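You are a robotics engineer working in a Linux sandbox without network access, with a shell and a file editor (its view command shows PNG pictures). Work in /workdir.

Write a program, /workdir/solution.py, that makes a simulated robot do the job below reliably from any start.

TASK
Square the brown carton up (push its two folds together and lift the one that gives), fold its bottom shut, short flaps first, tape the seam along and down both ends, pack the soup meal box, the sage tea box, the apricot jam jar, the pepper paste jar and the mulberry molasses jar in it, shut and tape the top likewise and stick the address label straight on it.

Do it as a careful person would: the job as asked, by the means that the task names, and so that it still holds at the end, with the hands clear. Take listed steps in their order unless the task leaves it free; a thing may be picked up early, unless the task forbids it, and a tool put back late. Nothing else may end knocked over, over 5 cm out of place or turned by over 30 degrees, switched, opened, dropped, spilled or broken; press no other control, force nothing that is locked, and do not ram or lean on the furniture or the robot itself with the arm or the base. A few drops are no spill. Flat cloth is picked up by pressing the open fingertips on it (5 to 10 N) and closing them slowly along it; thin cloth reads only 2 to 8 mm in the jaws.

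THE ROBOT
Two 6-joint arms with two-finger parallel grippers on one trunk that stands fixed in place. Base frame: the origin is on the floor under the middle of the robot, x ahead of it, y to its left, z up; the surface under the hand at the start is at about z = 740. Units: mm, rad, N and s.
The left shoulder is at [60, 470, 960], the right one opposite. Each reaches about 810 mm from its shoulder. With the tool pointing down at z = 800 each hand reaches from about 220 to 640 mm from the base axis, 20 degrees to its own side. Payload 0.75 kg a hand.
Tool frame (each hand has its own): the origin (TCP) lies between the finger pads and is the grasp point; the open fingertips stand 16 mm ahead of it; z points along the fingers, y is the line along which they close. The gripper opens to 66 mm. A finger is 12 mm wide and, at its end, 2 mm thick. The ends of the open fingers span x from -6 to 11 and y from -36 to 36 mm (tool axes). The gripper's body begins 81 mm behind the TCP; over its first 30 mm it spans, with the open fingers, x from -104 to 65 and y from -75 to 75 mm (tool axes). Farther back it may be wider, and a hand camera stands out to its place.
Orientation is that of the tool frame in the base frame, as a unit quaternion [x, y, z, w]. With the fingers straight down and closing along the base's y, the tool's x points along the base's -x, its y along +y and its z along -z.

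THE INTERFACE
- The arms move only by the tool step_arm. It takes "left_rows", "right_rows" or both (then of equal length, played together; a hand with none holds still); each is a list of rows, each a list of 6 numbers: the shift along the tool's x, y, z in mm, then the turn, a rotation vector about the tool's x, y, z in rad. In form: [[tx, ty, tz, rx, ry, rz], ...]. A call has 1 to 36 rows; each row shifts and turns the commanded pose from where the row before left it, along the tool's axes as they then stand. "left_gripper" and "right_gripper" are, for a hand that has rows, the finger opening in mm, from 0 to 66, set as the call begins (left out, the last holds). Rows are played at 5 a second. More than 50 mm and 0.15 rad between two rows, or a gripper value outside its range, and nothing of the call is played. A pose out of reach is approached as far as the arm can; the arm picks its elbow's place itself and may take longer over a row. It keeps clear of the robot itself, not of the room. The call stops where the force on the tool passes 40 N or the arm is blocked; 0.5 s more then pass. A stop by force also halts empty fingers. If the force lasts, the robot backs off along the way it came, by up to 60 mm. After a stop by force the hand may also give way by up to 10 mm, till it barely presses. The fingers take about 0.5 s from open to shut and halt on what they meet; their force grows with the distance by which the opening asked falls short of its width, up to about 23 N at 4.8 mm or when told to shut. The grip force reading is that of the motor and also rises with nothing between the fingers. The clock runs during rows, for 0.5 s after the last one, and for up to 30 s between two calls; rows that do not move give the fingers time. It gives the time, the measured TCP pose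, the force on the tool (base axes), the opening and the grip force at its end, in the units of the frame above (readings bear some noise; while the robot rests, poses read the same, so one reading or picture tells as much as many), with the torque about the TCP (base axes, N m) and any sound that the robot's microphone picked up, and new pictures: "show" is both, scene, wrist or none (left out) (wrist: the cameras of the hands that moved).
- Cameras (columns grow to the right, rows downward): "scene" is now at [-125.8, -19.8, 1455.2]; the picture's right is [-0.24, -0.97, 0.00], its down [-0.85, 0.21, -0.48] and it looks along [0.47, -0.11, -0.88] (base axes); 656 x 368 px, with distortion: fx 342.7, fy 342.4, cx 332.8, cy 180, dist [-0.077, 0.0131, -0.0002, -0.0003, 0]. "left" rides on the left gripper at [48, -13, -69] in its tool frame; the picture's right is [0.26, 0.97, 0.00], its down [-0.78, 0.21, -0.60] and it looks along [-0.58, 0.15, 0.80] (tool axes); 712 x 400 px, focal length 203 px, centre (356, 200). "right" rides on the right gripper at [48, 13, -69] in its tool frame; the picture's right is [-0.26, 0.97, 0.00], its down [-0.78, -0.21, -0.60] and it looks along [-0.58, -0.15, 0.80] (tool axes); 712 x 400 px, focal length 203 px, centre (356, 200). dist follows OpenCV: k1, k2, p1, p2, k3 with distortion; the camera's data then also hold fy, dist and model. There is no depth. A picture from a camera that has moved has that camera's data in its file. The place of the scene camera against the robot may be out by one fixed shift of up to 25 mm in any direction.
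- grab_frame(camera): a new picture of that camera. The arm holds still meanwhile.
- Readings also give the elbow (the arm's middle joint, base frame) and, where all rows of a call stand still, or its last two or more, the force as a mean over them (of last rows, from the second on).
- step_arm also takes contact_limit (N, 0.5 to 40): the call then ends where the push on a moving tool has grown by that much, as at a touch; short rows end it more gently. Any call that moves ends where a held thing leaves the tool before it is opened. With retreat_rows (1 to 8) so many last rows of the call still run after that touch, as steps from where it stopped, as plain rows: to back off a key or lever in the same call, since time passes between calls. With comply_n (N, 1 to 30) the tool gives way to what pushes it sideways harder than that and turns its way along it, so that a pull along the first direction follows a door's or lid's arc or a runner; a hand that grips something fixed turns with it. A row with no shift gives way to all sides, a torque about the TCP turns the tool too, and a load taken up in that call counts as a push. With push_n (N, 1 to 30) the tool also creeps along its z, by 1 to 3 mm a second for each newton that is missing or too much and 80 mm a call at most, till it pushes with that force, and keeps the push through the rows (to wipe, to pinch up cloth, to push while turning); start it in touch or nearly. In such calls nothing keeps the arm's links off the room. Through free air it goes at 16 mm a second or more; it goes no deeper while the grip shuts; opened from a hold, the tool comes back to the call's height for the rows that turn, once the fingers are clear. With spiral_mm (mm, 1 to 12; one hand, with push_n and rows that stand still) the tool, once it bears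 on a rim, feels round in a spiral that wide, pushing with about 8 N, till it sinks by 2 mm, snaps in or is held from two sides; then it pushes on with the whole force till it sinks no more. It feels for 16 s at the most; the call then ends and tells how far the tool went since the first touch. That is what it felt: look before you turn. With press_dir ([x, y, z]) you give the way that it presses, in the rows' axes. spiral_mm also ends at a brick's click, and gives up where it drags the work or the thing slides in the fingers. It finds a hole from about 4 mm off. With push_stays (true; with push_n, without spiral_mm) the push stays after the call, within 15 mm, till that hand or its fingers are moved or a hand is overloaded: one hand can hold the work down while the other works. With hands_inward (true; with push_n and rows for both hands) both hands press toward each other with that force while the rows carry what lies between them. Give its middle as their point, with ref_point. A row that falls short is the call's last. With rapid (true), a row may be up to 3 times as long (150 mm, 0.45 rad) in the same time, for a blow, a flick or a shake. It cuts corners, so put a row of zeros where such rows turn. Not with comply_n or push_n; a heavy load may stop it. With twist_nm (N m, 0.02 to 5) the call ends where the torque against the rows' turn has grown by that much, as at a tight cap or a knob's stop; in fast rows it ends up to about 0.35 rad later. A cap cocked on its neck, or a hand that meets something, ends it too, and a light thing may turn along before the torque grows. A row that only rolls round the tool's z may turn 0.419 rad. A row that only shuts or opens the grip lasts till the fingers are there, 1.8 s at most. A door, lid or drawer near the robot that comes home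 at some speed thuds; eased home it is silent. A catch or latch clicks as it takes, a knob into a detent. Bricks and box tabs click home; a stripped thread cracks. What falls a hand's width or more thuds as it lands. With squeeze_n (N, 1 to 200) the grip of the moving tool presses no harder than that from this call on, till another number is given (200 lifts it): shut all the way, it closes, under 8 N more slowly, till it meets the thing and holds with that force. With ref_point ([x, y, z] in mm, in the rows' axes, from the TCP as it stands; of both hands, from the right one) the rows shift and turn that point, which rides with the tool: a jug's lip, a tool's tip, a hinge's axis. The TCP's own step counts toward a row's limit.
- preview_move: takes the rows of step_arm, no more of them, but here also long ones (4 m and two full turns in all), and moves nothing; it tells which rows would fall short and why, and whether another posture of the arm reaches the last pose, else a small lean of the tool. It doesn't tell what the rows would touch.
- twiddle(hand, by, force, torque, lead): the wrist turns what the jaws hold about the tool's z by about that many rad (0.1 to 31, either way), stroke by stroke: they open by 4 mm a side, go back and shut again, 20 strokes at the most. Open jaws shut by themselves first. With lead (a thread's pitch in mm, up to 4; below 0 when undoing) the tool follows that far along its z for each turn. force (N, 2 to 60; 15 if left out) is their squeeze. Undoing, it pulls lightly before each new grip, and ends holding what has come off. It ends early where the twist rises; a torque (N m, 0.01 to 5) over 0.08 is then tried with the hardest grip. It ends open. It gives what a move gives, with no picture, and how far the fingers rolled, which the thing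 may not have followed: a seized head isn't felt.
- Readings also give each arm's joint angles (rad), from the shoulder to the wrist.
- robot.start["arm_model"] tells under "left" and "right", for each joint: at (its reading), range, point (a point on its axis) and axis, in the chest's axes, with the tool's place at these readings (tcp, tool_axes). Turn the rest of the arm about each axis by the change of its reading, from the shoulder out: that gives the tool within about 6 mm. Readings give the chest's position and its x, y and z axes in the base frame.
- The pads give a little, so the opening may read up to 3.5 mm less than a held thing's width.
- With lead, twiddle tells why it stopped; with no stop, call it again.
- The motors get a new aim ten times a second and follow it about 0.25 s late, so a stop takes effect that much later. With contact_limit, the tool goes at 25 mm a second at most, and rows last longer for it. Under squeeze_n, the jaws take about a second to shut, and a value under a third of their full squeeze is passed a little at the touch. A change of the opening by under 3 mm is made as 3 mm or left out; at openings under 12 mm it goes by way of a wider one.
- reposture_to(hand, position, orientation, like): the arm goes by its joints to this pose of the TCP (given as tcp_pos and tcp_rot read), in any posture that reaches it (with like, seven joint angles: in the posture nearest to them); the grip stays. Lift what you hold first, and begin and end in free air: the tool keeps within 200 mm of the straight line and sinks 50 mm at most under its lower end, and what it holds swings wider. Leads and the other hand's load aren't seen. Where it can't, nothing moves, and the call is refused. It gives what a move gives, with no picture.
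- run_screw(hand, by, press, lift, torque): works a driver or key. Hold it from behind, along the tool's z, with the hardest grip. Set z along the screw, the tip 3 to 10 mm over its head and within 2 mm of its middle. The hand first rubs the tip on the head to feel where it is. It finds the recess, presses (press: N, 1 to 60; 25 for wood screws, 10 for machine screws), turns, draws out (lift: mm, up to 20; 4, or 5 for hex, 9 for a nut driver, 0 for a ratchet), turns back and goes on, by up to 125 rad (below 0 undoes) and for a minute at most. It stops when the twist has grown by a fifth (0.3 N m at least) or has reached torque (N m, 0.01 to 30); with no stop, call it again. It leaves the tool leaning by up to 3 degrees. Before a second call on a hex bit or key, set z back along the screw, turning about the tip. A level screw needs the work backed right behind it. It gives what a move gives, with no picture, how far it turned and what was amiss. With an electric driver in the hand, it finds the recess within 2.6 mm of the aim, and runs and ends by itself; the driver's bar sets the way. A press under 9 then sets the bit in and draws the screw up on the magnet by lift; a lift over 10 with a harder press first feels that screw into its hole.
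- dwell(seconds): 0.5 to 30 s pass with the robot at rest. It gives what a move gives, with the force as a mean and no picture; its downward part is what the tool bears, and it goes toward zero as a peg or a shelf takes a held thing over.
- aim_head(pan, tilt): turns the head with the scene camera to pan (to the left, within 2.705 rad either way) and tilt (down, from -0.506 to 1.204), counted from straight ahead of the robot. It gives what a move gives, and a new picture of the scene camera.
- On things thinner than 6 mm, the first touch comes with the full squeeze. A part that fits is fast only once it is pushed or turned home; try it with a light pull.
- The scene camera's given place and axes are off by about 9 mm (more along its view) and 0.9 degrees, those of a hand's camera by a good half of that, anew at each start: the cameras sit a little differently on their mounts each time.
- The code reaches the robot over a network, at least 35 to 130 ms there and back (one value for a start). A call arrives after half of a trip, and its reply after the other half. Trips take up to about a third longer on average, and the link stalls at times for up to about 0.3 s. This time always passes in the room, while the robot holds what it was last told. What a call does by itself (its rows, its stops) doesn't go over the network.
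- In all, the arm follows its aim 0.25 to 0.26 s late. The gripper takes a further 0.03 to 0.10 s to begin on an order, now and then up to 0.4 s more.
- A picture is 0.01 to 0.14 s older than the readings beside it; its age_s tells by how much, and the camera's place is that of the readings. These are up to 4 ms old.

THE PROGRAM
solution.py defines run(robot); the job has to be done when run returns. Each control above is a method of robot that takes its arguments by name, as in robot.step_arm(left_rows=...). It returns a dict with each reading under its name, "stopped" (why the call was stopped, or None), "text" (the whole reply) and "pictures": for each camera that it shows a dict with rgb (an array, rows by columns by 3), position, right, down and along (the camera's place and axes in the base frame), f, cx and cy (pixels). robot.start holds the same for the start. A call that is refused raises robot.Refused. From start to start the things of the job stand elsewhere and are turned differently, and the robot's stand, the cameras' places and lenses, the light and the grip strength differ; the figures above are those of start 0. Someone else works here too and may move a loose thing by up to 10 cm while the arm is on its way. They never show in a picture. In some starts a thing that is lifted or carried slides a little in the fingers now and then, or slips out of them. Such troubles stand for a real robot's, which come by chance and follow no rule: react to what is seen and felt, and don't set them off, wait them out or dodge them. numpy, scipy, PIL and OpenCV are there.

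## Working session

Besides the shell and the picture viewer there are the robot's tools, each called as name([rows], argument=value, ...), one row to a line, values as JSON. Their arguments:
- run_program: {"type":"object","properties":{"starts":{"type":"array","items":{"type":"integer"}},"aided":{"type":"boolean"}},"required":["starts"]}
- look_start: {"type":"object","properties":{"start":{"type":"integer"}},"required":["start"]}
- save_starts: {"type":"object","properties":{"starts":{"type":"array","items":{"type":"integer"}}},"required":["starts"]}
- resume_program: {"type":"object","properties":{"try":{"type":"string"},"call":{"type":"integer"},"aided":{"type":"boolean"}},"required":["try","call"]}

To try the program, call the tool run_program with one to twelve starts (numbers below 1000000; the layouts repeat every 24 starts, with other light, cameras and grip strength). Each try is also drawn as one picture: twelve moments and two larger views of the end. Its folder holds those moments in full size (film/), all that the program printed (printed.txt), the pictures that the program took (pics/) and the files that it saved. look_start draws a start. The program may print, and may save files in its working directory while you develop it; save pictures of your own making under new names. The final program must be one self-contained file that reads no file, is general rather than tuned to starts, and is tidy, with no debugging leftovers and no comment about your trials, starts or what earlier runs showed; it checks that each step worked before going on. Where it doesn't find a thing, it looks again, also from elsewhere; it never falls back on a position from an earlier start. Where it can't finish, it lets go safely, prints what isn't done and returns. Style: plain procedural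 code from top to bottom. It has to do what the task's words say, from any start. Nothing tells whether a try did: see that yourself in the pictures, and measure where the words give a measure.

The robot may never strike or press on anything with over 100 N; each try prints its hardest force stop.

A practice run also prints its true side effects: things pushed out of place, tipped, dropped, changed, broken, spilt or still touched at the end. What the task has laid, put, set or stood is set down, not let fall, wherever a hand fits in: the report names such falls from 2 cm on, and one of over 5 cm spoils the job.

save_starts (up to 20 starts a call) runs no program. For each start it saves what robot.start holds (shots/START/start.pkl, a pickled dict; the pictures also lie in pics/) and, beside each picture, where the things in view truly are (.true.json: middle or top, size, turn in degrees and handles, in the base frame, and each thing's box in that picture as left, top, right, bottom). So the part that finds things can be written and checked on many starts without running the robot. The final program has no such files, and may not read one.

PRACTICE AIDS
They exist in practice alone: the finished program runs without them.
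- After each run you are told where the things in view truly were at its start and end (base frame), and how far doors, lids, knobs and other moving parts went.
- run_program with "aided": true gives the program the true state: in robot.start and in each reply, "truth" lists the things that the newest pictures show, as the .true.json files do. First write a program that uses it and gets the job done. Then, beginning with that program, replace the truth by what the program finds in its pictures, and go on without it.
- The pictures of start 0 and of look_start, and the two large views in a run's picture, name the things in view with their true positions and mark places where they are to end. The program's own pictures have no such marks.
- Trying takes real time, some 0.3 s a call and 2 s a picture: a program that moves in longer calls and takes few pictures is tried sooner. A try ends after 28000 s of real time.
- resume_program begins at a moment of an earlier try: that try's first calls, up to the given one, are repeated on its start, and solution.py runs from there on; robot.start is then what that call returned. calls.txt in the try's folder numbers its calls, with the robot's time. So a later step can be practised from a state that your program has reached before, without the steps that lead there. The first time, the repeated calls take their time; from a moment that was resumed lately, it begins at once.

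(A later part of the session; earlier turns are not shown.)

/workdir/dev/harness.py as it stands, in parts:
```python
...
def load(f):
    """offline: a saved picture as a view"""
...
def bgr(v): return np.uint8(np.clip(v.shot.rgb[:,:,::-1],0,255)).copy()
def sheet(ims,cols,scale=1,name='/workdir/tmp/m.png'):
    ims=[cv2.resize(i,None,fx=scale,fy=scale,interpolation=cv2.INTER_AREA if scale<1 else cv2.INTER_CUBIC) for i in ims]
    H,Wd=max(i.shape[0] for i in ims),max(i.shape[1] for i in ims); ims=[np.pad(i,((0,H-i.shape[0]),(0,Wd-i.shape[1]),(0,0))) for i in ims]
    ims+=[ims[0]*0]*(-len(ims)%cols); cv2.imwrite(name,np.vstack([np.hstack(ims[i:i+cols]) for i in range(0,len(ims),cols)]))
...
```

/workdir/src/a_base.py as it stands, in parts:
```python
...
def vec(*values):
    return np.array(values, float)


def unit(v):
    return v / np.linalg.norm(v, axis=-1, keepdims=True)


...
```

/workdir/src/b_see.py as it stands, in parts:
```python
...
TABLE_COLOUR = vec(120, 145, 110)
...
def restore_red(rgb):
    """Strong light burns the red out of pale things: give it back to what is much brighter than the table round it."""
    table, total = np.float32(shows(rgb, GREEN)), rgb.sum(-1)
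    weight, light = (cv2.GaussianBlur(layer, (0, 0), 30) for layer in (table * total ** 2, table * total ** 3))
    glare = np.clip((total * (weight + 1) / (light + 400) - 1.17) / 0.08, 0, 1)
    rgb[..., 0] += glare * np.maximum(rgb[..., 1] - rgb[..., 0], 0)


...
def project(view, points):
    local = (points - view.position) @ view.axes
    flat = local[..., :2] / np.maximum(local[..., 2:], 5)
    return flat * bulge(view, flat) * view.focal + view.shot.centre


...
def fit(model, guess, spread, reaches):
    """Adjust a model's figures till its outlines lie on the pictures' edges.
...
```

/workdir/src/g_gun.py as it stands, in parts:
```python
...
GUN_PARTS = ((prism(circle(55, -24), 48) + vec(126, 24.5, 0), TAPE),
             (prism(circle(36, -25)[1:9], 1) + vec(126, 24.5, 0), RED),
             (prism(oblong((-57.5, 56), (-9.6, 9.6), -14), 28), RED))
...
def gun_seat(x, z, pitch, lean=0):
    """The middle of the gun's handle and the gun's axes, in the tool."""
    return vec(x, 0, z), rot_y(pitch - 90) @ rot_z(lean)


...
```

run_program(starts=[12,13,14,15,16,17])

```text
start 12: the program ran to its end; ended at 1246 s after 604 calls; force stops 0; side effects: pc carton back top is still touched; picture: runs/173_start12/film.png
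truly, at the start (base frame, mm): brown carton middle [430.0, -223.0, 742.0], turned -91.0 degrees; soup meal box middle [451.0, -33.0, 754.0], turned 159.0 degrees; brown carton inside top [386.0, -222.0, 818.0], turned -91.0 degrees; sage tea box middle [456.0, 110.0, 753.0], turned 160.0 degrees; apricot jam jar middle [351.0, -38.0, 770.0], turned 0.0 degrees; pepper paste jar middle [353.0, 60.0, 770.0], turned -68.0 degrees; mulberry molasses jar middle [355.0, 193.0, 770.0], turned -38.0 degrees; address label middle [607.0, 32.0, 815.0], turned -100.0 degrees; brown carton left bottom flap middle [346.0, -186.0, 748.0], turned to 0.0 degrees (shut 90.0, open 0.0); brown carton front bottom flap middle [341.0, -222.0, 742.0], turned to 0.0 degrees (shut 90.0, open 0.0); brown carton left wall middle [431.0, -188.0, 748.0], turned to 2.0 degrees (shut 90.0, open 0.0); brown carton back bottom flap middle [339.0, -371.0, 751.0], turned to 0.0 degrees (shut 90.0, open 0.0); brown carton left top flap middle [516.0, -189.0, 748.0], turned to 0.0 degrees (shut 90.0, open 0.0); brown carton front top flap middle [519.0, -224.0, 742.0], turned to 0.0 degrees (shut 90.0, open 0.0); brown carton back wall middle [428.0, -373.0, 751.0], turned to 178.0 degrees (shut 90.0, open 0.0); label feeder middle [632.0, 27.0, 777.0], turned -100.0 degrees
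truly, at the end (base frame, mm): brown carton middle [428.0, -173.0, 792.0], turned -90.0 degrees; pepper paste jar middle [387.0, -151.0, 776.0], turned 9.0 degrees; mulberry molasses jar middle [307.0, -154.0, 776.0], turned 84.0 degrees; address label middle [607.0, 32.0, 815.0], turned -100.0 degrees; brown carton left top flap middle [351.0, -100.0, 840.0], turned to 89.3 degrees (shut 90.0, open 0.0); brown carton back top flap middle [312.0, -174.0, 847.0], turned to 83.5 degrees (shut 90.0, open 0.0); brown carton back wall middle [274.0, -174.0, 792.0], turned to 90.1 degrees (shut 90.0, open 0.0); brown carton front top flap middle [405.0, -173.0, 873.0], turned to 38.0 degrees (shut 90.0, open 0.0); brown carton right top flap middle [352.0, -247.0, 840.0], turned to 89.3 degrees (shut 90.0, open 0.0); brown carton right wall middle [352.0, -286.0, 792.0], turned to 89.9 degrees (shut 90.0, open 0.0); label feeder middle [632.0, 27.0, 777.0], turned -100.0 degrees
truly, parts that move: brown carton left bottom flap turns from 90 (shut) to 0 (open) degrees: 0 at the start, 0 to 108.1 on the way, 89.7 at the end; brown carton front bottom flap turns from 90 (shut) to 0 (open) degrees: 0 at the start, 0 to 90.3 on the way, 90 at the end; brown carton left wall turns from 90 (shut) to 0 (open) degrees: 2 at the start, 2 to 135.1 on the way, 89.9 at the end; brown carton back bottom flap turns from 90 (shut) to 0 (open) degrees: 0 at the start, -16.5 to 90.3 on the way, 90 at the end; brown carton left top flap turns from 90 (shut) to 0 (open) degrees: 0 at the start, -104.1 to 106.5 on the way, 89.3 at the end; brown carton front top flap turns from 90 (shut) to 0 (open) degrees: 0 at the start, -99.5 to 90.3 on the way, 38 at the end; brown carton back wall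 turns from 90 (shut) to 0 (open) degrees: 178 at the start, 45 to 178 on the way, 90.1 at the end; brown carton back top flap turns from 90 (shut) to 0 (open) degrees: 0 at the start, -92.9 to 90.4 on the way, 83.5 at the end
Stopped: the tape gun is not in the hand as it should be. Not done: tape the top, stick the label on.

start 13: the program ran to its end; ended at 1220 s after 566 calls; force stops 0; side effects: none; picture: runs/173_start13/film.png
truly, at the start (base frame, mm): brown carton middle [381.0, -163.0, 742.0], turned -88.0 degrees; soup meal box middle [513.0, 206.0, 754.0], turned -94.0 degrees; brown carton inside top [336.0, -164.0, 818.0], turned -88.0 degrees; sage tea box middle [403.0, 199.0, 753.0], turned -73.0 degrees; apricot jam jar middle [299.0, 64.0, 770.0], turned 104.0 degrees; pepper paste jar middle [299.0, 212.0, 770.0], turned 31.0 degrees; mulberry molasses jar middle [366.0, 370.0, 770.0], turned -12.0 degrees; address label middle [522.0, 71.0, 815.0], turned -115.0 degrees; brown carton left wall middle [380.0, -127.0, 748.0], turned to 2.0 degrees (shut 90.0, open 0.0); brown carton left top flap middle [465.0, -124.0, 748.0], turned to 0.0 degrees (shut 90.0, open 0.0); brown carton left bottom flap middle [295.0, -130.0, 748.0], turned to 0.0 degrees (shut 90.0, open 0.0); brown carton front top flap middle [470.0, -159.0, 742.0], turned to 0.0 degrees (shut 90.0, open 0.0); brown carton front bottom flap middle [292.0, -166.0, 742.0], turned to 0.0 degrees (shut 90.0, open 0.0); brown carton back wall middle [386.0, -312.0, 751.0], turned to 178.0 degrees (shut 90.0, open 0.0); brown carton back top flap middle [475.0, -309.0, 751.0], turned to 0.0 degrees (shut 90.0, open 0.0); brown carton back bottom flap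 middle [298.0, -316.0, 751.0], turned to 0.0 degrees (shut 90.0, open 0.0)
truly, at the end (base frame, mm): brown carton middle [425.0, -179.0, 792.0], turned -91.0 degrees; address label middle [375.0, -179.0, 845.0], turned 178.0 degrees; red tape gun middle [411.0, -508.0, 769.0], turned 11.0 degrees; brown carton right top flap middle [346.0, -253.0, 839.0], turned to 89.9 degrees (shut 90.0, open 0.0); brown carton right wall middle [346.0, -291.0, 792.0], turned to 88.4 degrees (shut 90.0, open 0.0); brown carton back top flap middle [310.0, -180.0, 843.0], turned to 90.2 degrees (shut 90.0, open 0.0)
truly, parts that move: brown carton left wall turns from 90 (shut) to 0 (open) degrees: 2 at the start, 2 to 135 on the way, 88.4 at the end; brown carton left top flap turns from 90 (shut) to 0 (open) degrees: 0 at the start, -104.6 to 108.8 on the way, 89.9 at the end; brown carton left bottom flap turns from 90 (shut) to 0 (open) degrees: 0 at the start, 0 to 107 on the way, 89.7 at the end; brown carton front top flap turns from 90 (shut) to 0 (open) degrees: 0 at the start, -92.5 to 90.3 on the way, 90.1 at the end; brown carton front bottom flap turns from 90 (shut) to 0 (open) degrees: 0 at the start, 0 to 90.3 on the way, 90 at the end; brown carton back wall turns from 90 (shut) to 0 (open) degrees: 178 at the start, 45 to 178 on the way, 91.6 at the end; brown carton back top flap turns from 90 (shut) to 0 (open) degrees: 0 at the start, -96 to 90.3 on the way, 90.2 at the end; brown carton back bottom flap turns from 90 (shut) to 0 (open) degrees: 0 at the start, -16.5 to 90.3 on the way, 90 at the end
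The carton is taped at both ends, packed and labelled.

start 14: the program ran to its end; ended at 388 s after 262 calls; force stops 0; side effects: pc molasses on the floor; pc tarhana on the floor; pc sage on the floor; pc jam broken; pc paste broken; spilled 66 ml or g; picture: runs/173_start14/film.png
truly, at the start (base frame, mm): brown carton middle [438.0, -266.0, 742.0], turned -70.0 degrees; soup meal box middle [443.0, -70.0, 754.0], turned -4.0 degrees; brown carton inside top [396.0, -281.0, 818.0], turned -70.0 degrees; sage tea box middle [420.0, 81.0, 753.0], turned 11.0 degrees; apricot jam jar middle [321.0, -96.0, 770.0], turned -81.0 degrees; pepper paste jar middle [320.0, 182.0, 770.0], turned 177.0 degrees; mulberry molasses jar middle [325.0, -11.0, 770.0], turned -1.0 degrees; address label middle [582.0, -34.0, 815.0], turned -75.0 degrees; brown carton front bottom flap middle [354.0, -296.0, 742.0], turned to 0.0 degrees (shut 90.0, open 0.0); brown carton back bottom flap middle [405.0, -437.0, 751.0], turned to 0.0 degrees (shut 90.0, open 0.0); brown carton left bottom flap middle [346.0, -261.0, 748.0], turned to 0.0 degrees (shut 90.0, open 0.0); brown carton back wall middle [489.0, -406.0, 751.0], turned to 178.0 degrees (shut 90.0, open 0.0); brown carton left wall middle [426.0, -233.0, 748.0], turned to 2.0 degrees (shut 90.0, open 0.0); brown carton front top flap middle [521.0, -235.0, 742.0], turned to 0.0 degrees (shut 90.0, open 0.0); brown carton back top flap middle [572.0, -376.0, 751.0], turned to 0.0 degrees (shut 90.0, open 0.0); brown carton left top flap middle [506.0, -204.0, 748.0], turned to 0.0 degrees (shut 90.0, open 0.0)
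truly, at the end (base frame, mm): brown carton inside top [271.0, -265.0, 818.0], turned -83.0 degrees; pepper paste jar middle [-1900.0, 800.0, -59970.0], turned 132.0 degrees; address label middle [582.0, -34.0, 815.0], turned -75.0 degrees; brown carton back wall middle [333.0, -409.0, 751.0], turned to 178.0 degrees (shut 90.0, open 0.0); brown carton left wall middle [311.0, -225.0, 748.0], turned to 2.0 degrees (shut 90.0, open 0.0); brown carton back bottom flap middle [245.0, -420.0, 751.0], turned to 0.0 degrees (shut 90.0, open 0.0); brown carton left top flap middle [395.0, -215.0, 748.0], turned to 0.0 degrees (shut 90.0, open 0.0); brown carton back top flap middle [421.0, -398.0, 751.0], turned to 0.0 degrees (shut 90.0, open 0.0); brown carton left bottom flap middle [226.0, -235.0, 748.0], turned to 0.0 degrees (shut 90.0, open 0.0); brown carton front top flap middle [403.0, -249.0, 742.0], turned to 0.1 degrees (shut 90.0, open 0.0); red tape gun middle [464.0, -656.0, 769.0], turned 10.0 degrees; label feeder middle [607.0, -27.0, 777.0], turned -75.0 degrees
truly, parts that move: brown carton front bottom flap turns from 90 (shut) to 0 (open) degrees: 0 at the start, 0 to 0.1 on the way, 0.1 at the end; brown carton back bottom flap turns from 90 (shut) to 0 (open) degrees: 0 at the start, 0 to 0 on the way, 0 at the end; brown carton left bottom flap turns from 90 (shut) to 0 (open) degrees: 0 at the start, 0 to 0 on the way, 0 at the end; brown carton back wall turns from 90 (shut) to 0 (open) degrees: 178 at the start, 178 to 178 on the way, 178 at the end; brown carton left wall turns from 90 (shut) to 0 (open) degrees: 2 at the start, 2 to 2 on the way, 2 at the end; brown carton front top flap turns from 90 (shut) to 0 (open) degrees: 0 at the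 start, 0 to 0.1 on the way, 0.1 at the end; brown carton back top flap turns from 90 (shut) to 0 (open) degrees: 0 at the start, 0 to 0 on the way, 0 at the end; brown carton left top flap turns from 90 (shut) to 0 (open) degrees: 0 at the start, 0 to 0 on the way, 0 at the end
Stopped: the flat carton cannot be slid into place. Not done: square the carton up, fold the bottom shut, tape the bottom, turn the carton over, spread the top flaps, pack the soup meal box, pack the sage tea box, pack the apricot jam jar, pack the pepper paste jar, pack the mulberry molasses jar, shut the top, tape the top, stick the label on.

start 15: the program ran to its end; ended at 1274 s after 617 calls; force stops 0; side effects: none; picture: runs/173_start15/film.png
truly, at the start (base frame, mm): brown carton middle [420.0, -145.0, 742.0], turned -80.0 degrees; soup meal box middle [479.0, 44.0, 754.0], turned -67.0 degrees; brown carton inside top [376.0, -153.0, 818.0], turned -80.0 degrees; sage tea box middle [452.0, 201.0, 753.0], turned -68.0 degrees; apricot jam jar middle [327.0, 89.0, 770.0], turned 146.0 degrees; pepper paste jar middle [338.0, 180.0, 770.0], turned -163.0 degrees; mulberry molasses jar middle [319.0, 300.0, 770.0], turned 32.0 degrees; address label middle [611.0, 30.0, 815.0], turned -95.0 degrees; brown carton left bottom flap middle [330.0, -125.0, 748.0], turned to 0.0 degrees (shut 90.0, open 0.0); brown carton front bottom flap middle [332.0, -160.0, 742.0], turned to 0.0 degrees (shut 90.0, open 0.0); brown carton left wall middle [414.0, -110.0, 748.0], turned to 2.0 degrees (shut 90.0, open 0.0); brown carton left top flap middle [497.0, -95.0, 748.0], turned to 0.0 degrees (shut 90.0, open 0.0); brown carton back bottom flap middle [359.0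, -308.0, 751.0], turned to 0.0 degrees (shut 90.0, open 0.0); brown carton front top flap middle [507.0, -129.0, 742.0], turned to 0.0 degrees (shut 90.0, open 0.0); brown carton back wall middle [446.0, -292.0, 751.0], turned to 178.0 degrees (shut 90.0, open 0.0); brown carton back top flap middle [533.0, -277.0, 751.0], turned to 0.0 degrees (shut 90.0, open 0.0)
truly, at the end (base frame, mm): brown carton middle [438.0, -178.0, 792.0], turned -90.0 degrees; address label middle [393.0, -176.0, 845.0], turned -179.0 degrees; brown carton right top flap middle [362.0, -252.0, 839.0], turned to 90.0 degrees (shut 90.0, open 0.0); brown carton right wall middle [362.0, -291.0, 792.0], turned to 89.5 degrees (shut 90.0, open 0.0); red tape gun middle [471.0, -561.0, 769.0], turned 9.0 degrees; brown carton back top flap middle [323.0, -180.0, 843.0], turned to 90.3 degrees (shut 90.0, open 0.0)
truly, parts that move: brown carton left bottom flap turns from 90 (shut) to 0 (open) degrees: 0 at the start, 0 to 109.5 on the way, 89.7 at the end; brown carton front bottom flap turns from 90 (shut) to 0 (open) degrees: 0 at the start, 0 to 90.3 on the way, 90 at the end; brown carton left wall turns from 90 (shut) to 0 (open) degrees: 2 at the start, 2 to 135.1 on the way, 89.5 at the end; brown carton left top flap turns from 90 (shut) to 0 (open) degrees: 0 at the start, -105.5 to 109.9 on the way, 90 at the end; brown carton back bottom flap turns from 90 (shut) to 0 (open) degrees: 0 at the start, -16.5 to 90.3 on the way, 90 at the end; brown carton front top flap turns from 90 (shut) to 0 (open) degrees: 0 at the start, -102.8 to 90.3 on the way, 90.3 at the end; brown carton back wall turns from 90 (shut) to 0 (open) degrees: 178 at the start, 45 to 178 on the way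, 90.5 at the end; brown carton back top flap turns from 90 (shut) to 0 (open) degrees: 0 at the start, -97.4 to 90.3 on the way, 90.3 at the end
The carton is taped at both ends, packed and labelled.

start 16: the program ran to its end; ended at 344 s after 214 calls; force stops 0; side effects: pc jam on the floor; pc tarhana on the floor; pc sage on the floor; pc paste broken; pc molasses broken; spilled 65 ml or g; picture: runs/173_start16/film.png
truly, at the start (base frame, mm): brown carton middle [445.0, -275.0, 742.0], turned -90.0 degrees; soup meal box middle [455.0, -85.0, 754.0], turned -90.0 degrees; brown carton inside top [400.0, -275.0, 818.0], turned -90.0 degrees; sage tea box middle [452.0, 31.0, 753.0], turned 57.0 degrees; apricot jam jar middle [340.0, -100.0, 770.0], turned -90.0 degrees; pepper paste jar middle [334.0, 30.0, 770.0], turned -124.0 degrees; mulberry molasses jar middle [317.0, 144.0, 770.0], turned 124.0 degrees; address label middle [570.0, -65.0, 815.0], turned -90.0 degrees; brown carton back wall middle [445.0, -425.0, 751.0], turned to 178.0 degrees (shut 90.0, open 0.0); brown carton back top flap middle [534.0, -425.0, 751.0], turned to 0.0 degrees (shut 90.0, open 0.0); brown carton left wall middle [445.0, -240.0, 748.0], turned to 2.0 degrees (shut 90.0, open 0.0); brown carton back bottom flap middle [356.0, -425.0, 751.0], turned to 0.0 degrees (shut 90.0, open 0.0); brown carton front top flap middle [534.0, -275.0, 742.0], turned to 0.0 degrees (shut 90.0, open 0.0); brown carton left top flap middle [530.0, -240.0, 748.0], turned to 0.0 degrees (shut 90.0, open 0.0); brown carton front bottom flap middle [356.0, -275.0, 742.0], turned to 0.0 degrees (shut 90.0, open 0.0); brown carton left bottom flap middle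 [360.0, -240.0, 748.0], turned to 0.0 degrees (shut 90.0, open 0.0)
truly, at the end (base frame, mm): brown carton middle [326.0, -260.0, 742.0], turned -91.0 degrees; soup meal box middle [303.0, 429.0, 14.0], turned 179.0 degrees; brown carton inside top [281.0, -259.0, 818.0], turned -91.0 degrees; pepper paste jar middle [-1900.0, 800.0, -59970.0], turned -153.0 degrees; address label middle [570.0, -65.0, 815.0], turned -90.0 degrees; brown carton left wall middle [326.0, -225.0, 748.0], turned to 2.0 degrees (shut 90.0, open 0.0); brown carton right wall middle [323.0, -445.0, 744.0], turned to 2.0 degrees (shut 90.0, open 0.0); red tape gun middle [464.0, -656.0, 769.0], turned 10.0 degrees; brown carton left bottom flap middle [241.0, -223.0, 748.0], turned to 0.0 degrees (shut 90.0, open 0.0); brown carton left top flap middle [411.0, -226.0, 748.0], turned to 0.0 degrees (shut 90.0, open 0.0); brown carton right top flap middle [408.0, -446.0, 744.0], turned to -0.0 degrees (shut 90.0, open 0.0); brown carton right bottom flap middle [238.0, -443.0, 744.0], turned to -0.0 degrees (shut 90.0, open 0.0); brown carton back wall middle [323.0, -410.0, 751.0], turned to 178.0 degrees (shut 90.0, open 0.0); brown carton front bottom flap middle [237.0, -258.0, 742.0], turned to 0.1 degrees (shut 90.0, open 0.0); brown carton back top flap middle [412.0, -411.0, 751.0], turned to 0.0 degrees (shut 90.0, open 0.0); brown carton back bottom flap middle [235.0, -408.0, 751.0], turned to 0.0 degrees (shut 90.0, open 0.0)
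truly, parts that move: brown carton back wall turns from 90 (shut) to 0 (open) degrees: 178 at the start, 178 to 178 on the way, 178 at the end; brown carton back top flap turns from 90 (shut) to 0 (open) degrees: 0 at the start, 0 to 0 on the way, 0 at the end; brown carton left wall turns from 90 (shut) to 0 (open) degrees: 2 at the start, 2 to 2 on the way, 2 at the end; brown carton back bottom flap turns from 90 (shut) to 0 (open) degrees: 0 at the start, 0 to 0 on the way, 0 at the end; brown carton front top flap turns from 90 (shut) to 0 (open) degrees: 0 at the start, 0 to 0.1 on the way, 0.1 at the end; brown carton left top flap turns from 90 (shut) to 0 (open) degrees: 0 at the start, 0 to 0 on the way, 0 at the end; brown carton front bottom flap turns from 90 (shut) to 0 (open) degrees: 0 at the start, 0 to 0.1 on the way, 0.1 at the end; brown carton left bottom flap turns from 90 (shut) to 0 (open) degrees: 0 at the start, 0 to 0 on the way, 0 at the end
Stopped: a place is out of the left arm's reach. Not done: square the carton up, fold the bottom shut, tape the bottom, turn the carton over, spread the top flaps, pack the soup meal box, pack the sage tea box, pack the apricot jam jar, pack the pepper paste jar, pack the mulberry molasses jar, shut the top, tape the top, stick the label on.

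start 17: the program ran to its end; ended at 1302 s after 628 calls; force stops 0; side effects: none; picture: runs/173_start17/film.png
truly, at the start (base frame, mm): brown carton middle [396.0, -187.0, 742.0], turned -74.0 degrees; soup meal box middle [455.0, -17.0, 754.0], turned -94.0 degrees; brown carton inside top [354.0, -199.0, 818.0], turned -74.0 degrees; sage tea box middle [491.0, 217.0, 753.0], turned -124.0 degrees; apricot jam jar middle [416.0, 60.0, 770.0], turned -9.0 degrees; pepper paste jar middle [331.0, 73.0, 770.0], turned -13.0 degrees; mulberry molasses jar middle [314.0, 212.0, 770.0], turned -123.0 degrees; address label middle [584.0, 28.0, 815.0], turned -83.0 degrees; brown carton back wall middle [437.0, -331.0, 751.0], turned to 178.0 degrees (shut 90.0, open 0.0); brown carton back top flap middle [523.0, -307.0, 751.0], turned to 0.0 degrees (shut 90.0, open 0.0); brown carton left wall middle [387.0, -153.0, 748.0], turned to 2.0 degrees (shut 90.0, open 0.0); brown carton back bottom flap middle [352.0, -356.0, 751.0], turned to 0.0 degrees (shut 90.0, open 0.0); brown carton front top flap middle [482.0, -163.0, 742.0], turned to 0.0 degrees (shut 90.0, open 0.0); brown carton front bottom flap middle [311.0, -211.0, 742.0], turned to 0.0 degrees (shut 90.0, open 0.0); brown carton left top flap middle [469.0, -130.0, 748.0], turned to 0.0 degrees (shut 90.0, open 0.0); brown carton left bottom flap middle [305.0, -177.0, 748.0], turned to 0.0 degrees (shut 90.0, open 0.0)
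truly, at the end (base frame, mm): brown carton middle [437.0, -175.0, 792.0], turned -89.0 degrees; address label middle [392.0, -175.0, 845.0], turned -179.0 degrees; brown carton right top flap middle [362.0, -251.0, 839.0], turned to 90.0 degrees (shut 90.0, open 0.0); brown carton right wall middle [362.0, -289.0, 792.0], turned to 89.8 degrees (shut 90.0, open 0.0); red tape gun middle [471.0, -560.0, 769.0], turned 10.0 degrees; brown carton back top flap middle [322.0, -178.0, 843.0], turned to 90.3 degrees (shut 90.0, open 0.0)
truly, parts that move: brown carton back wall turns from 90 (shut) to 0 (open) degrees: 178 at the start, 45 to 178 on the way, 90.2 at the end; brown carton back top flap turns from 90 (shut) to 0 (open) degrees: 0 at the start, -97.4 to 90.3 on the way, 90.3 at the end; brown carton left wall turns from 90 (shut) to 0 (open) degrees: 2 at the start, 2 to 135.1 on the way, 89.8 at the end; brown carton back bottom flap turns from 90 (shut) to 0 (open) degrees: 0 at the start, -15.8 to 90.3 on the way, 90 at the end; brown carton front top flap turns from 90 (shut) to 0 (open) degrees: 0 at the start, -101.7 to 90.3 on the way, 90.3 at the end; brown carton front bottom flap turns from 90 (shut) to 0 (open) degrees: 0 at the start, -0.7 to 90.3 on the way, 90 at the end; brown carton left top flap turns from 90 (shut) to 0 (open) degrees: 0 at the start, -106.6 to 110 on the way, 90 at the end; brown carton left bottom flap turns from 90 (shut) to 0 (open) degrees: 0 at the start, 0 to 107.2 on the way, 89.7 at the end
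The carton is taped at both ends, packed and labelled.
```

View /workdir/runs/173_start16/film.png

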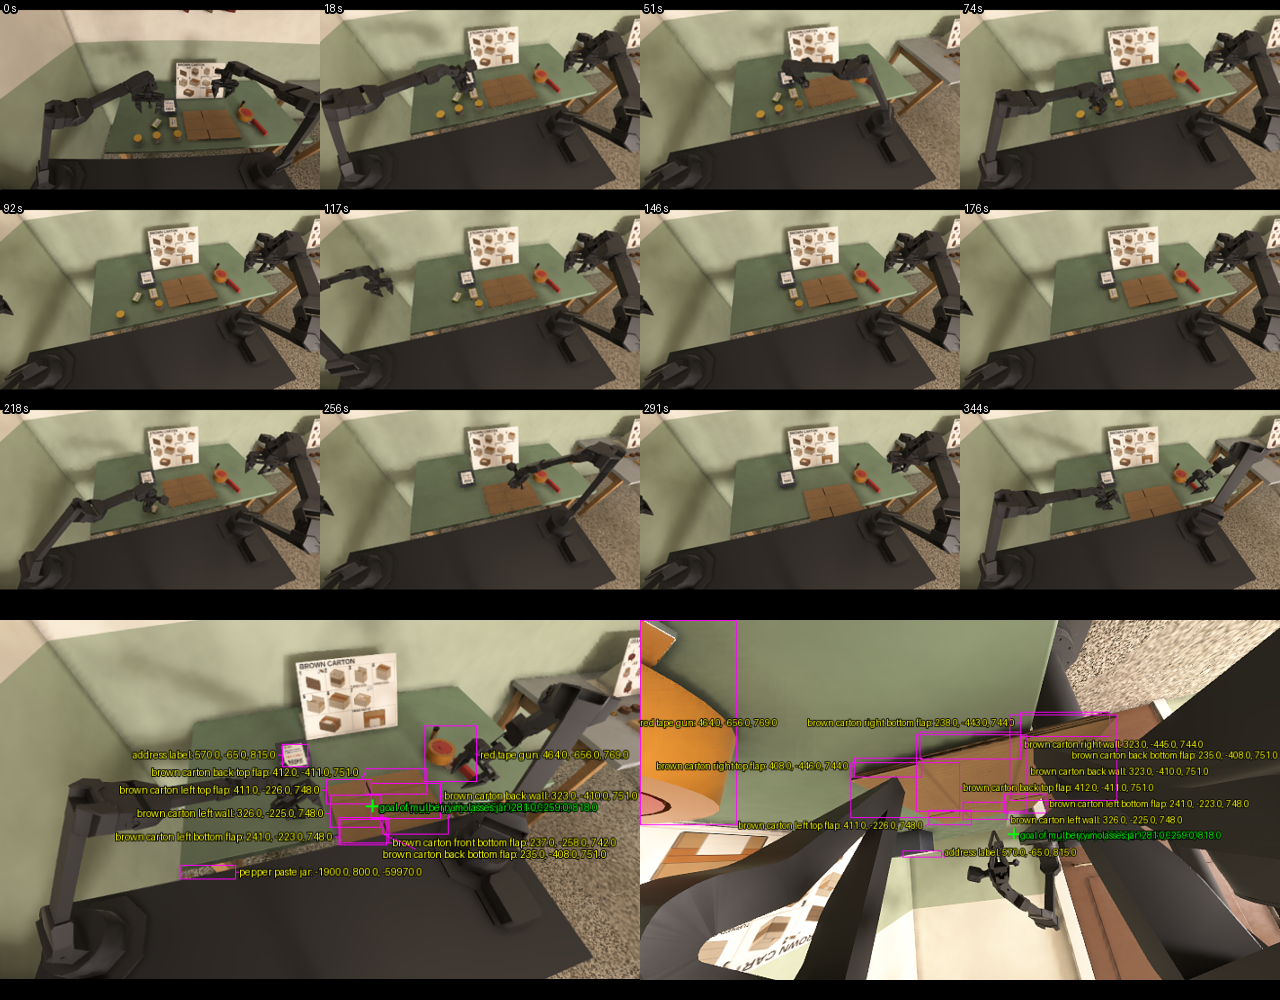

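```bash
cd /workdir; ls runs/173_start16/pics | head -8; ls runs/173_start12/pics | grep png | tail -8; tail -32 runs/173_start12/calls.txt | awk '{printf "%s %s %s; ", $1,$2,$3}'
```

```text
000_left.json
000_left.png
000_right.json
000_right.png
000_scene.json
000_scene.png
003_scene.json
003_scene.png
605_right.png
606_scene.png
611_scene.png
615_right.png
619_right.png
629_right.png
634_right.png
640_right.png
573 1170.5 s; 574 1175.7 s; 575 1177.9 s; 576 1178.9 s; 577 1179.0 s; 578 1183.5 s; 579 1184.8 s; 580 1192.7 s; 581 1195.5 s; 582 1200.0 s; 583 1202.5 s; 584 1206.3 s; 585 1207.5 s; 586 1208.6 s; 587 1208.7 s; 588 1212.3 s; 589 1213.8 s; 590 1215.0 s; 591 1216.1 s; 592 1216.2 s; 593 1218.8 s; 594 1221.2 s; 595 1225.2 s; 596 1226.2 s; 597 1226.3 s; 598 1229.8 s; 599 1237.6 s; 600 1239.2 s; 601 1240.5 s; 602 1241.9 s; 603 1243.5 s; 604 1245.5 s; 
```

```bash
cd /workdir && python3 - <<'E'
import sys; sys.path.insert(0,'/workdir/dev')
from harness import *
sheet([cv2.imread('runs/173_start12/pics/%s.png'%n) for n in ('619_right','629_right','634_right','640_right')],2,0.9)
E
```

```text
(no output)
```

View /workdir/tmp/m.png

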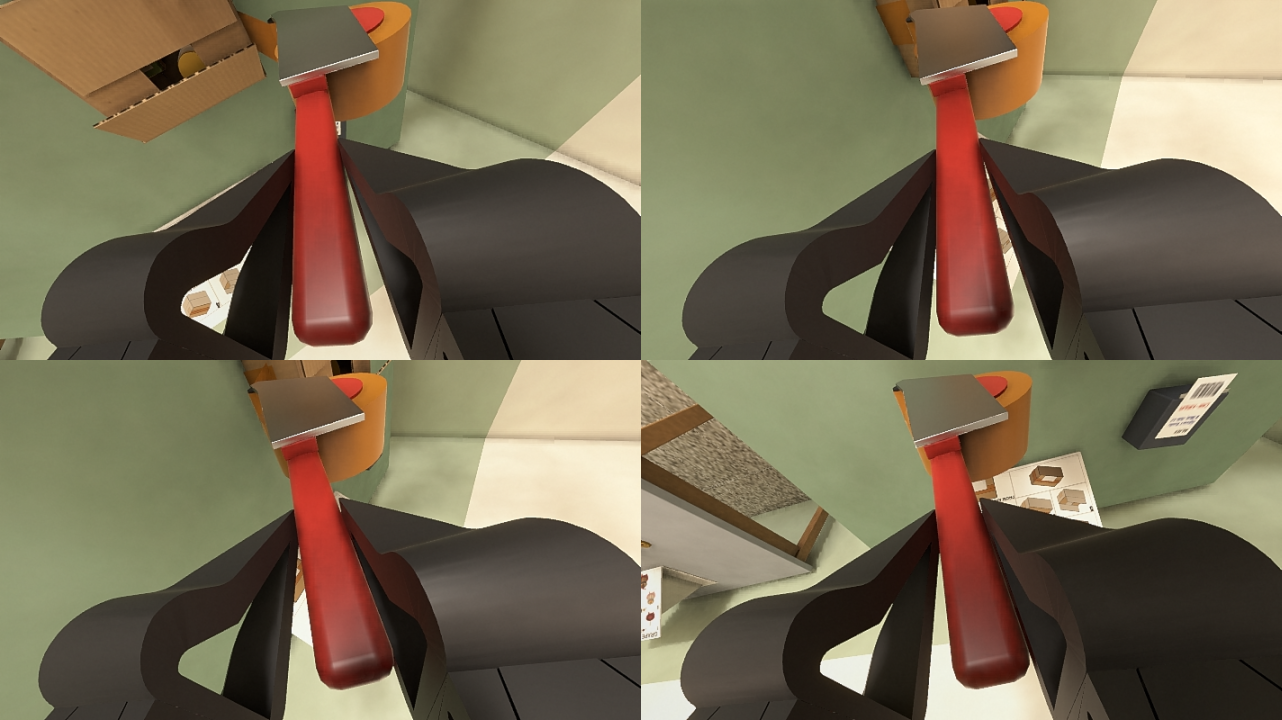

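```bash
cd /workdir && cat > tmp/gfit.py <<'E'
import sys; sys.path.insert(0,'/workdir/dev')
from harness import *
import main
from types import SimpleNamespace as NS
np.set_printoptions(precision=2)
def view_of(n,gain=None):
    rgb=cv2.GaussianBlur(np.float32(cv2.imread('runs/173_start12/pics/%s.png'%n)[:,:,::-1]),(0,0),0.7); j=json.load(open('runs/173_start12/pics/%s.json'%n))
    j=j.get('camera',j)
    ax=np.column_stack([unit(vec(-0.259,0.966,0)),unit(vec(-0.776,-0.208,-0.596)),unit(vec(-0.576,-0.154,0.803))])
    sh=NS(name='right',rgb=rgb,focal=vec(j['f'],j['f']),centre=vec(j['cx'],j['cy']),lens=(0,0))
    g=np.float32(TABLE_COLOUR/np.median(rgb[150:200,20:120].reshape(-1,3),0)) if gain is None else gain
    sh.rgb*=g; restore_red(sh.rgb)
    return NS(shot=sh,position=vec(48,13,-69),axes=ax,focal=sh.focal),g
g=None; ims=[]
for n in ('619_right','629_right','634_right','640_right'):
    view,g=view_of(n,g)
    def model(f):
        middle,axes=gun_seat(*f[:4]); return [(view,middle+faces@axes.T,c) for faces,c in GUN_PARTS]
    print(n)
    best=None
    for more,lean,sp in ((0,0,2),(0,0,5),(0,7,2),(0,-7,2),(6,0,5),(-6,0,5)):
        f,s=fit(model,(-2,3,17+more,lean),(2.5,5,4,sp),(14,7,4,3)); print('  ',more,lean,sp,f,round(s,2))
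        if best is None or s>best[1]: best=f,s
    im=bgr(view)
    for _,faces,_c in model(best[0]):
        for face in project(view,faces): cv2.polylines(im,[np.int32(face)],True,(0,255,255))
    ims.append(im[:,250:520])
sheet(ims,4,1.1)
E
python3 tmp/gfit.py; grep -h "^ *gun \[" runs/16[49]*/log.txt runs/170*/log.txt | sed 's/[][]/ /g' | awk '{print $NF, $0}' | sort -n | head -8
```

```text
619_right
   0 0 2 [-5.32  3.16 17.78  0.95] 0.59
   0 0 5 [-5.35  3.16 17.79  0.94] 0.59
   0 7 2 [-5.79  2.14 19.38  1.96] 0.42
   0 -7 2 [-5.48  1.94 17.31  0.56] 0.5
   6 0 5 [-5.29  2.13 20.32  1.3 ] 0.38
   -6 0 5 [-5.45  2.   17.85  0.69] 0.49
629_right
   0 0 2 [-5.49  5.14 18.33  0.1 ] 0.33
   0 0 5 [-5.5   5.21 18.3   0.12] 0.35
   0 7 2 [-5.3   4.62 19.33  1.79] 0.36
   0 -7 2 [-5.64  4.03 17.67 -0.34] 0.36
   6 0 5 [-5.63  4.36 20.97  0.76] 0.28
   -6 0 5 [-4.79 10.39 17.14  1.  ] 0.45
634_right
   0 0 2 [-3.5   4.21 17.02 -3.86] 0.26
   0 0 5 [-4.09  4.39 17.4  -3.88] 0.26
   0 7 2 [-3.65  4.23 17.41 -1.75] 0.14
   0 -7 2 [-4.88  9.74 15.93 -5.28] 0.3
   6 0 5 [-8.07  3.18 21.3  -3.72] 0.2
   -6 0 5 [ 2.27  2.8  13.03 -3.16] 0.26
640_right
   0 0 2 [-1.86  4.68 16.36 -2.7 ] 0.32
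   0 0 5 [-1.96  4.76 16.44 -2.74] 0.28
   0 7 2 [ 1.29  5.97 13.68 -1.78] 0.27
   0 -7 2 [-6.55  7.28 17.72 -4.65] 0.29
   6 0 5 [-4.68  4.95 18.37 -2.81] 0.28
   -6 0 5 [ 1.61  3.08 13.48 -1.92] 0.26
0.22       gun  -3.   3.3 15.4 -3.2  0.   0.   0.22
0.23       gun   5.4  1.   9.7 -1.8  0.  -6.8  0.23
0.25       gun   0.4  4.6 11.8 -2.4  0.   0.   0.25
0.25       gun   0.9  3.6 12.1 -2.6  0.   0.   0.25
0.26       gun  -4.   0.3 17.2 -0.5 -5.9 -5.2  0.26
0.27       gun   5.8  0.7  9.8 -2.2  0.   0.   0.27
0.30       gun   0.2  2.9 18.7 -1.1 -3.7  2.6  0.30
0.30       gun  -1.9  1.1 16.4 -0.4 -6.  -2.4  0.30
```

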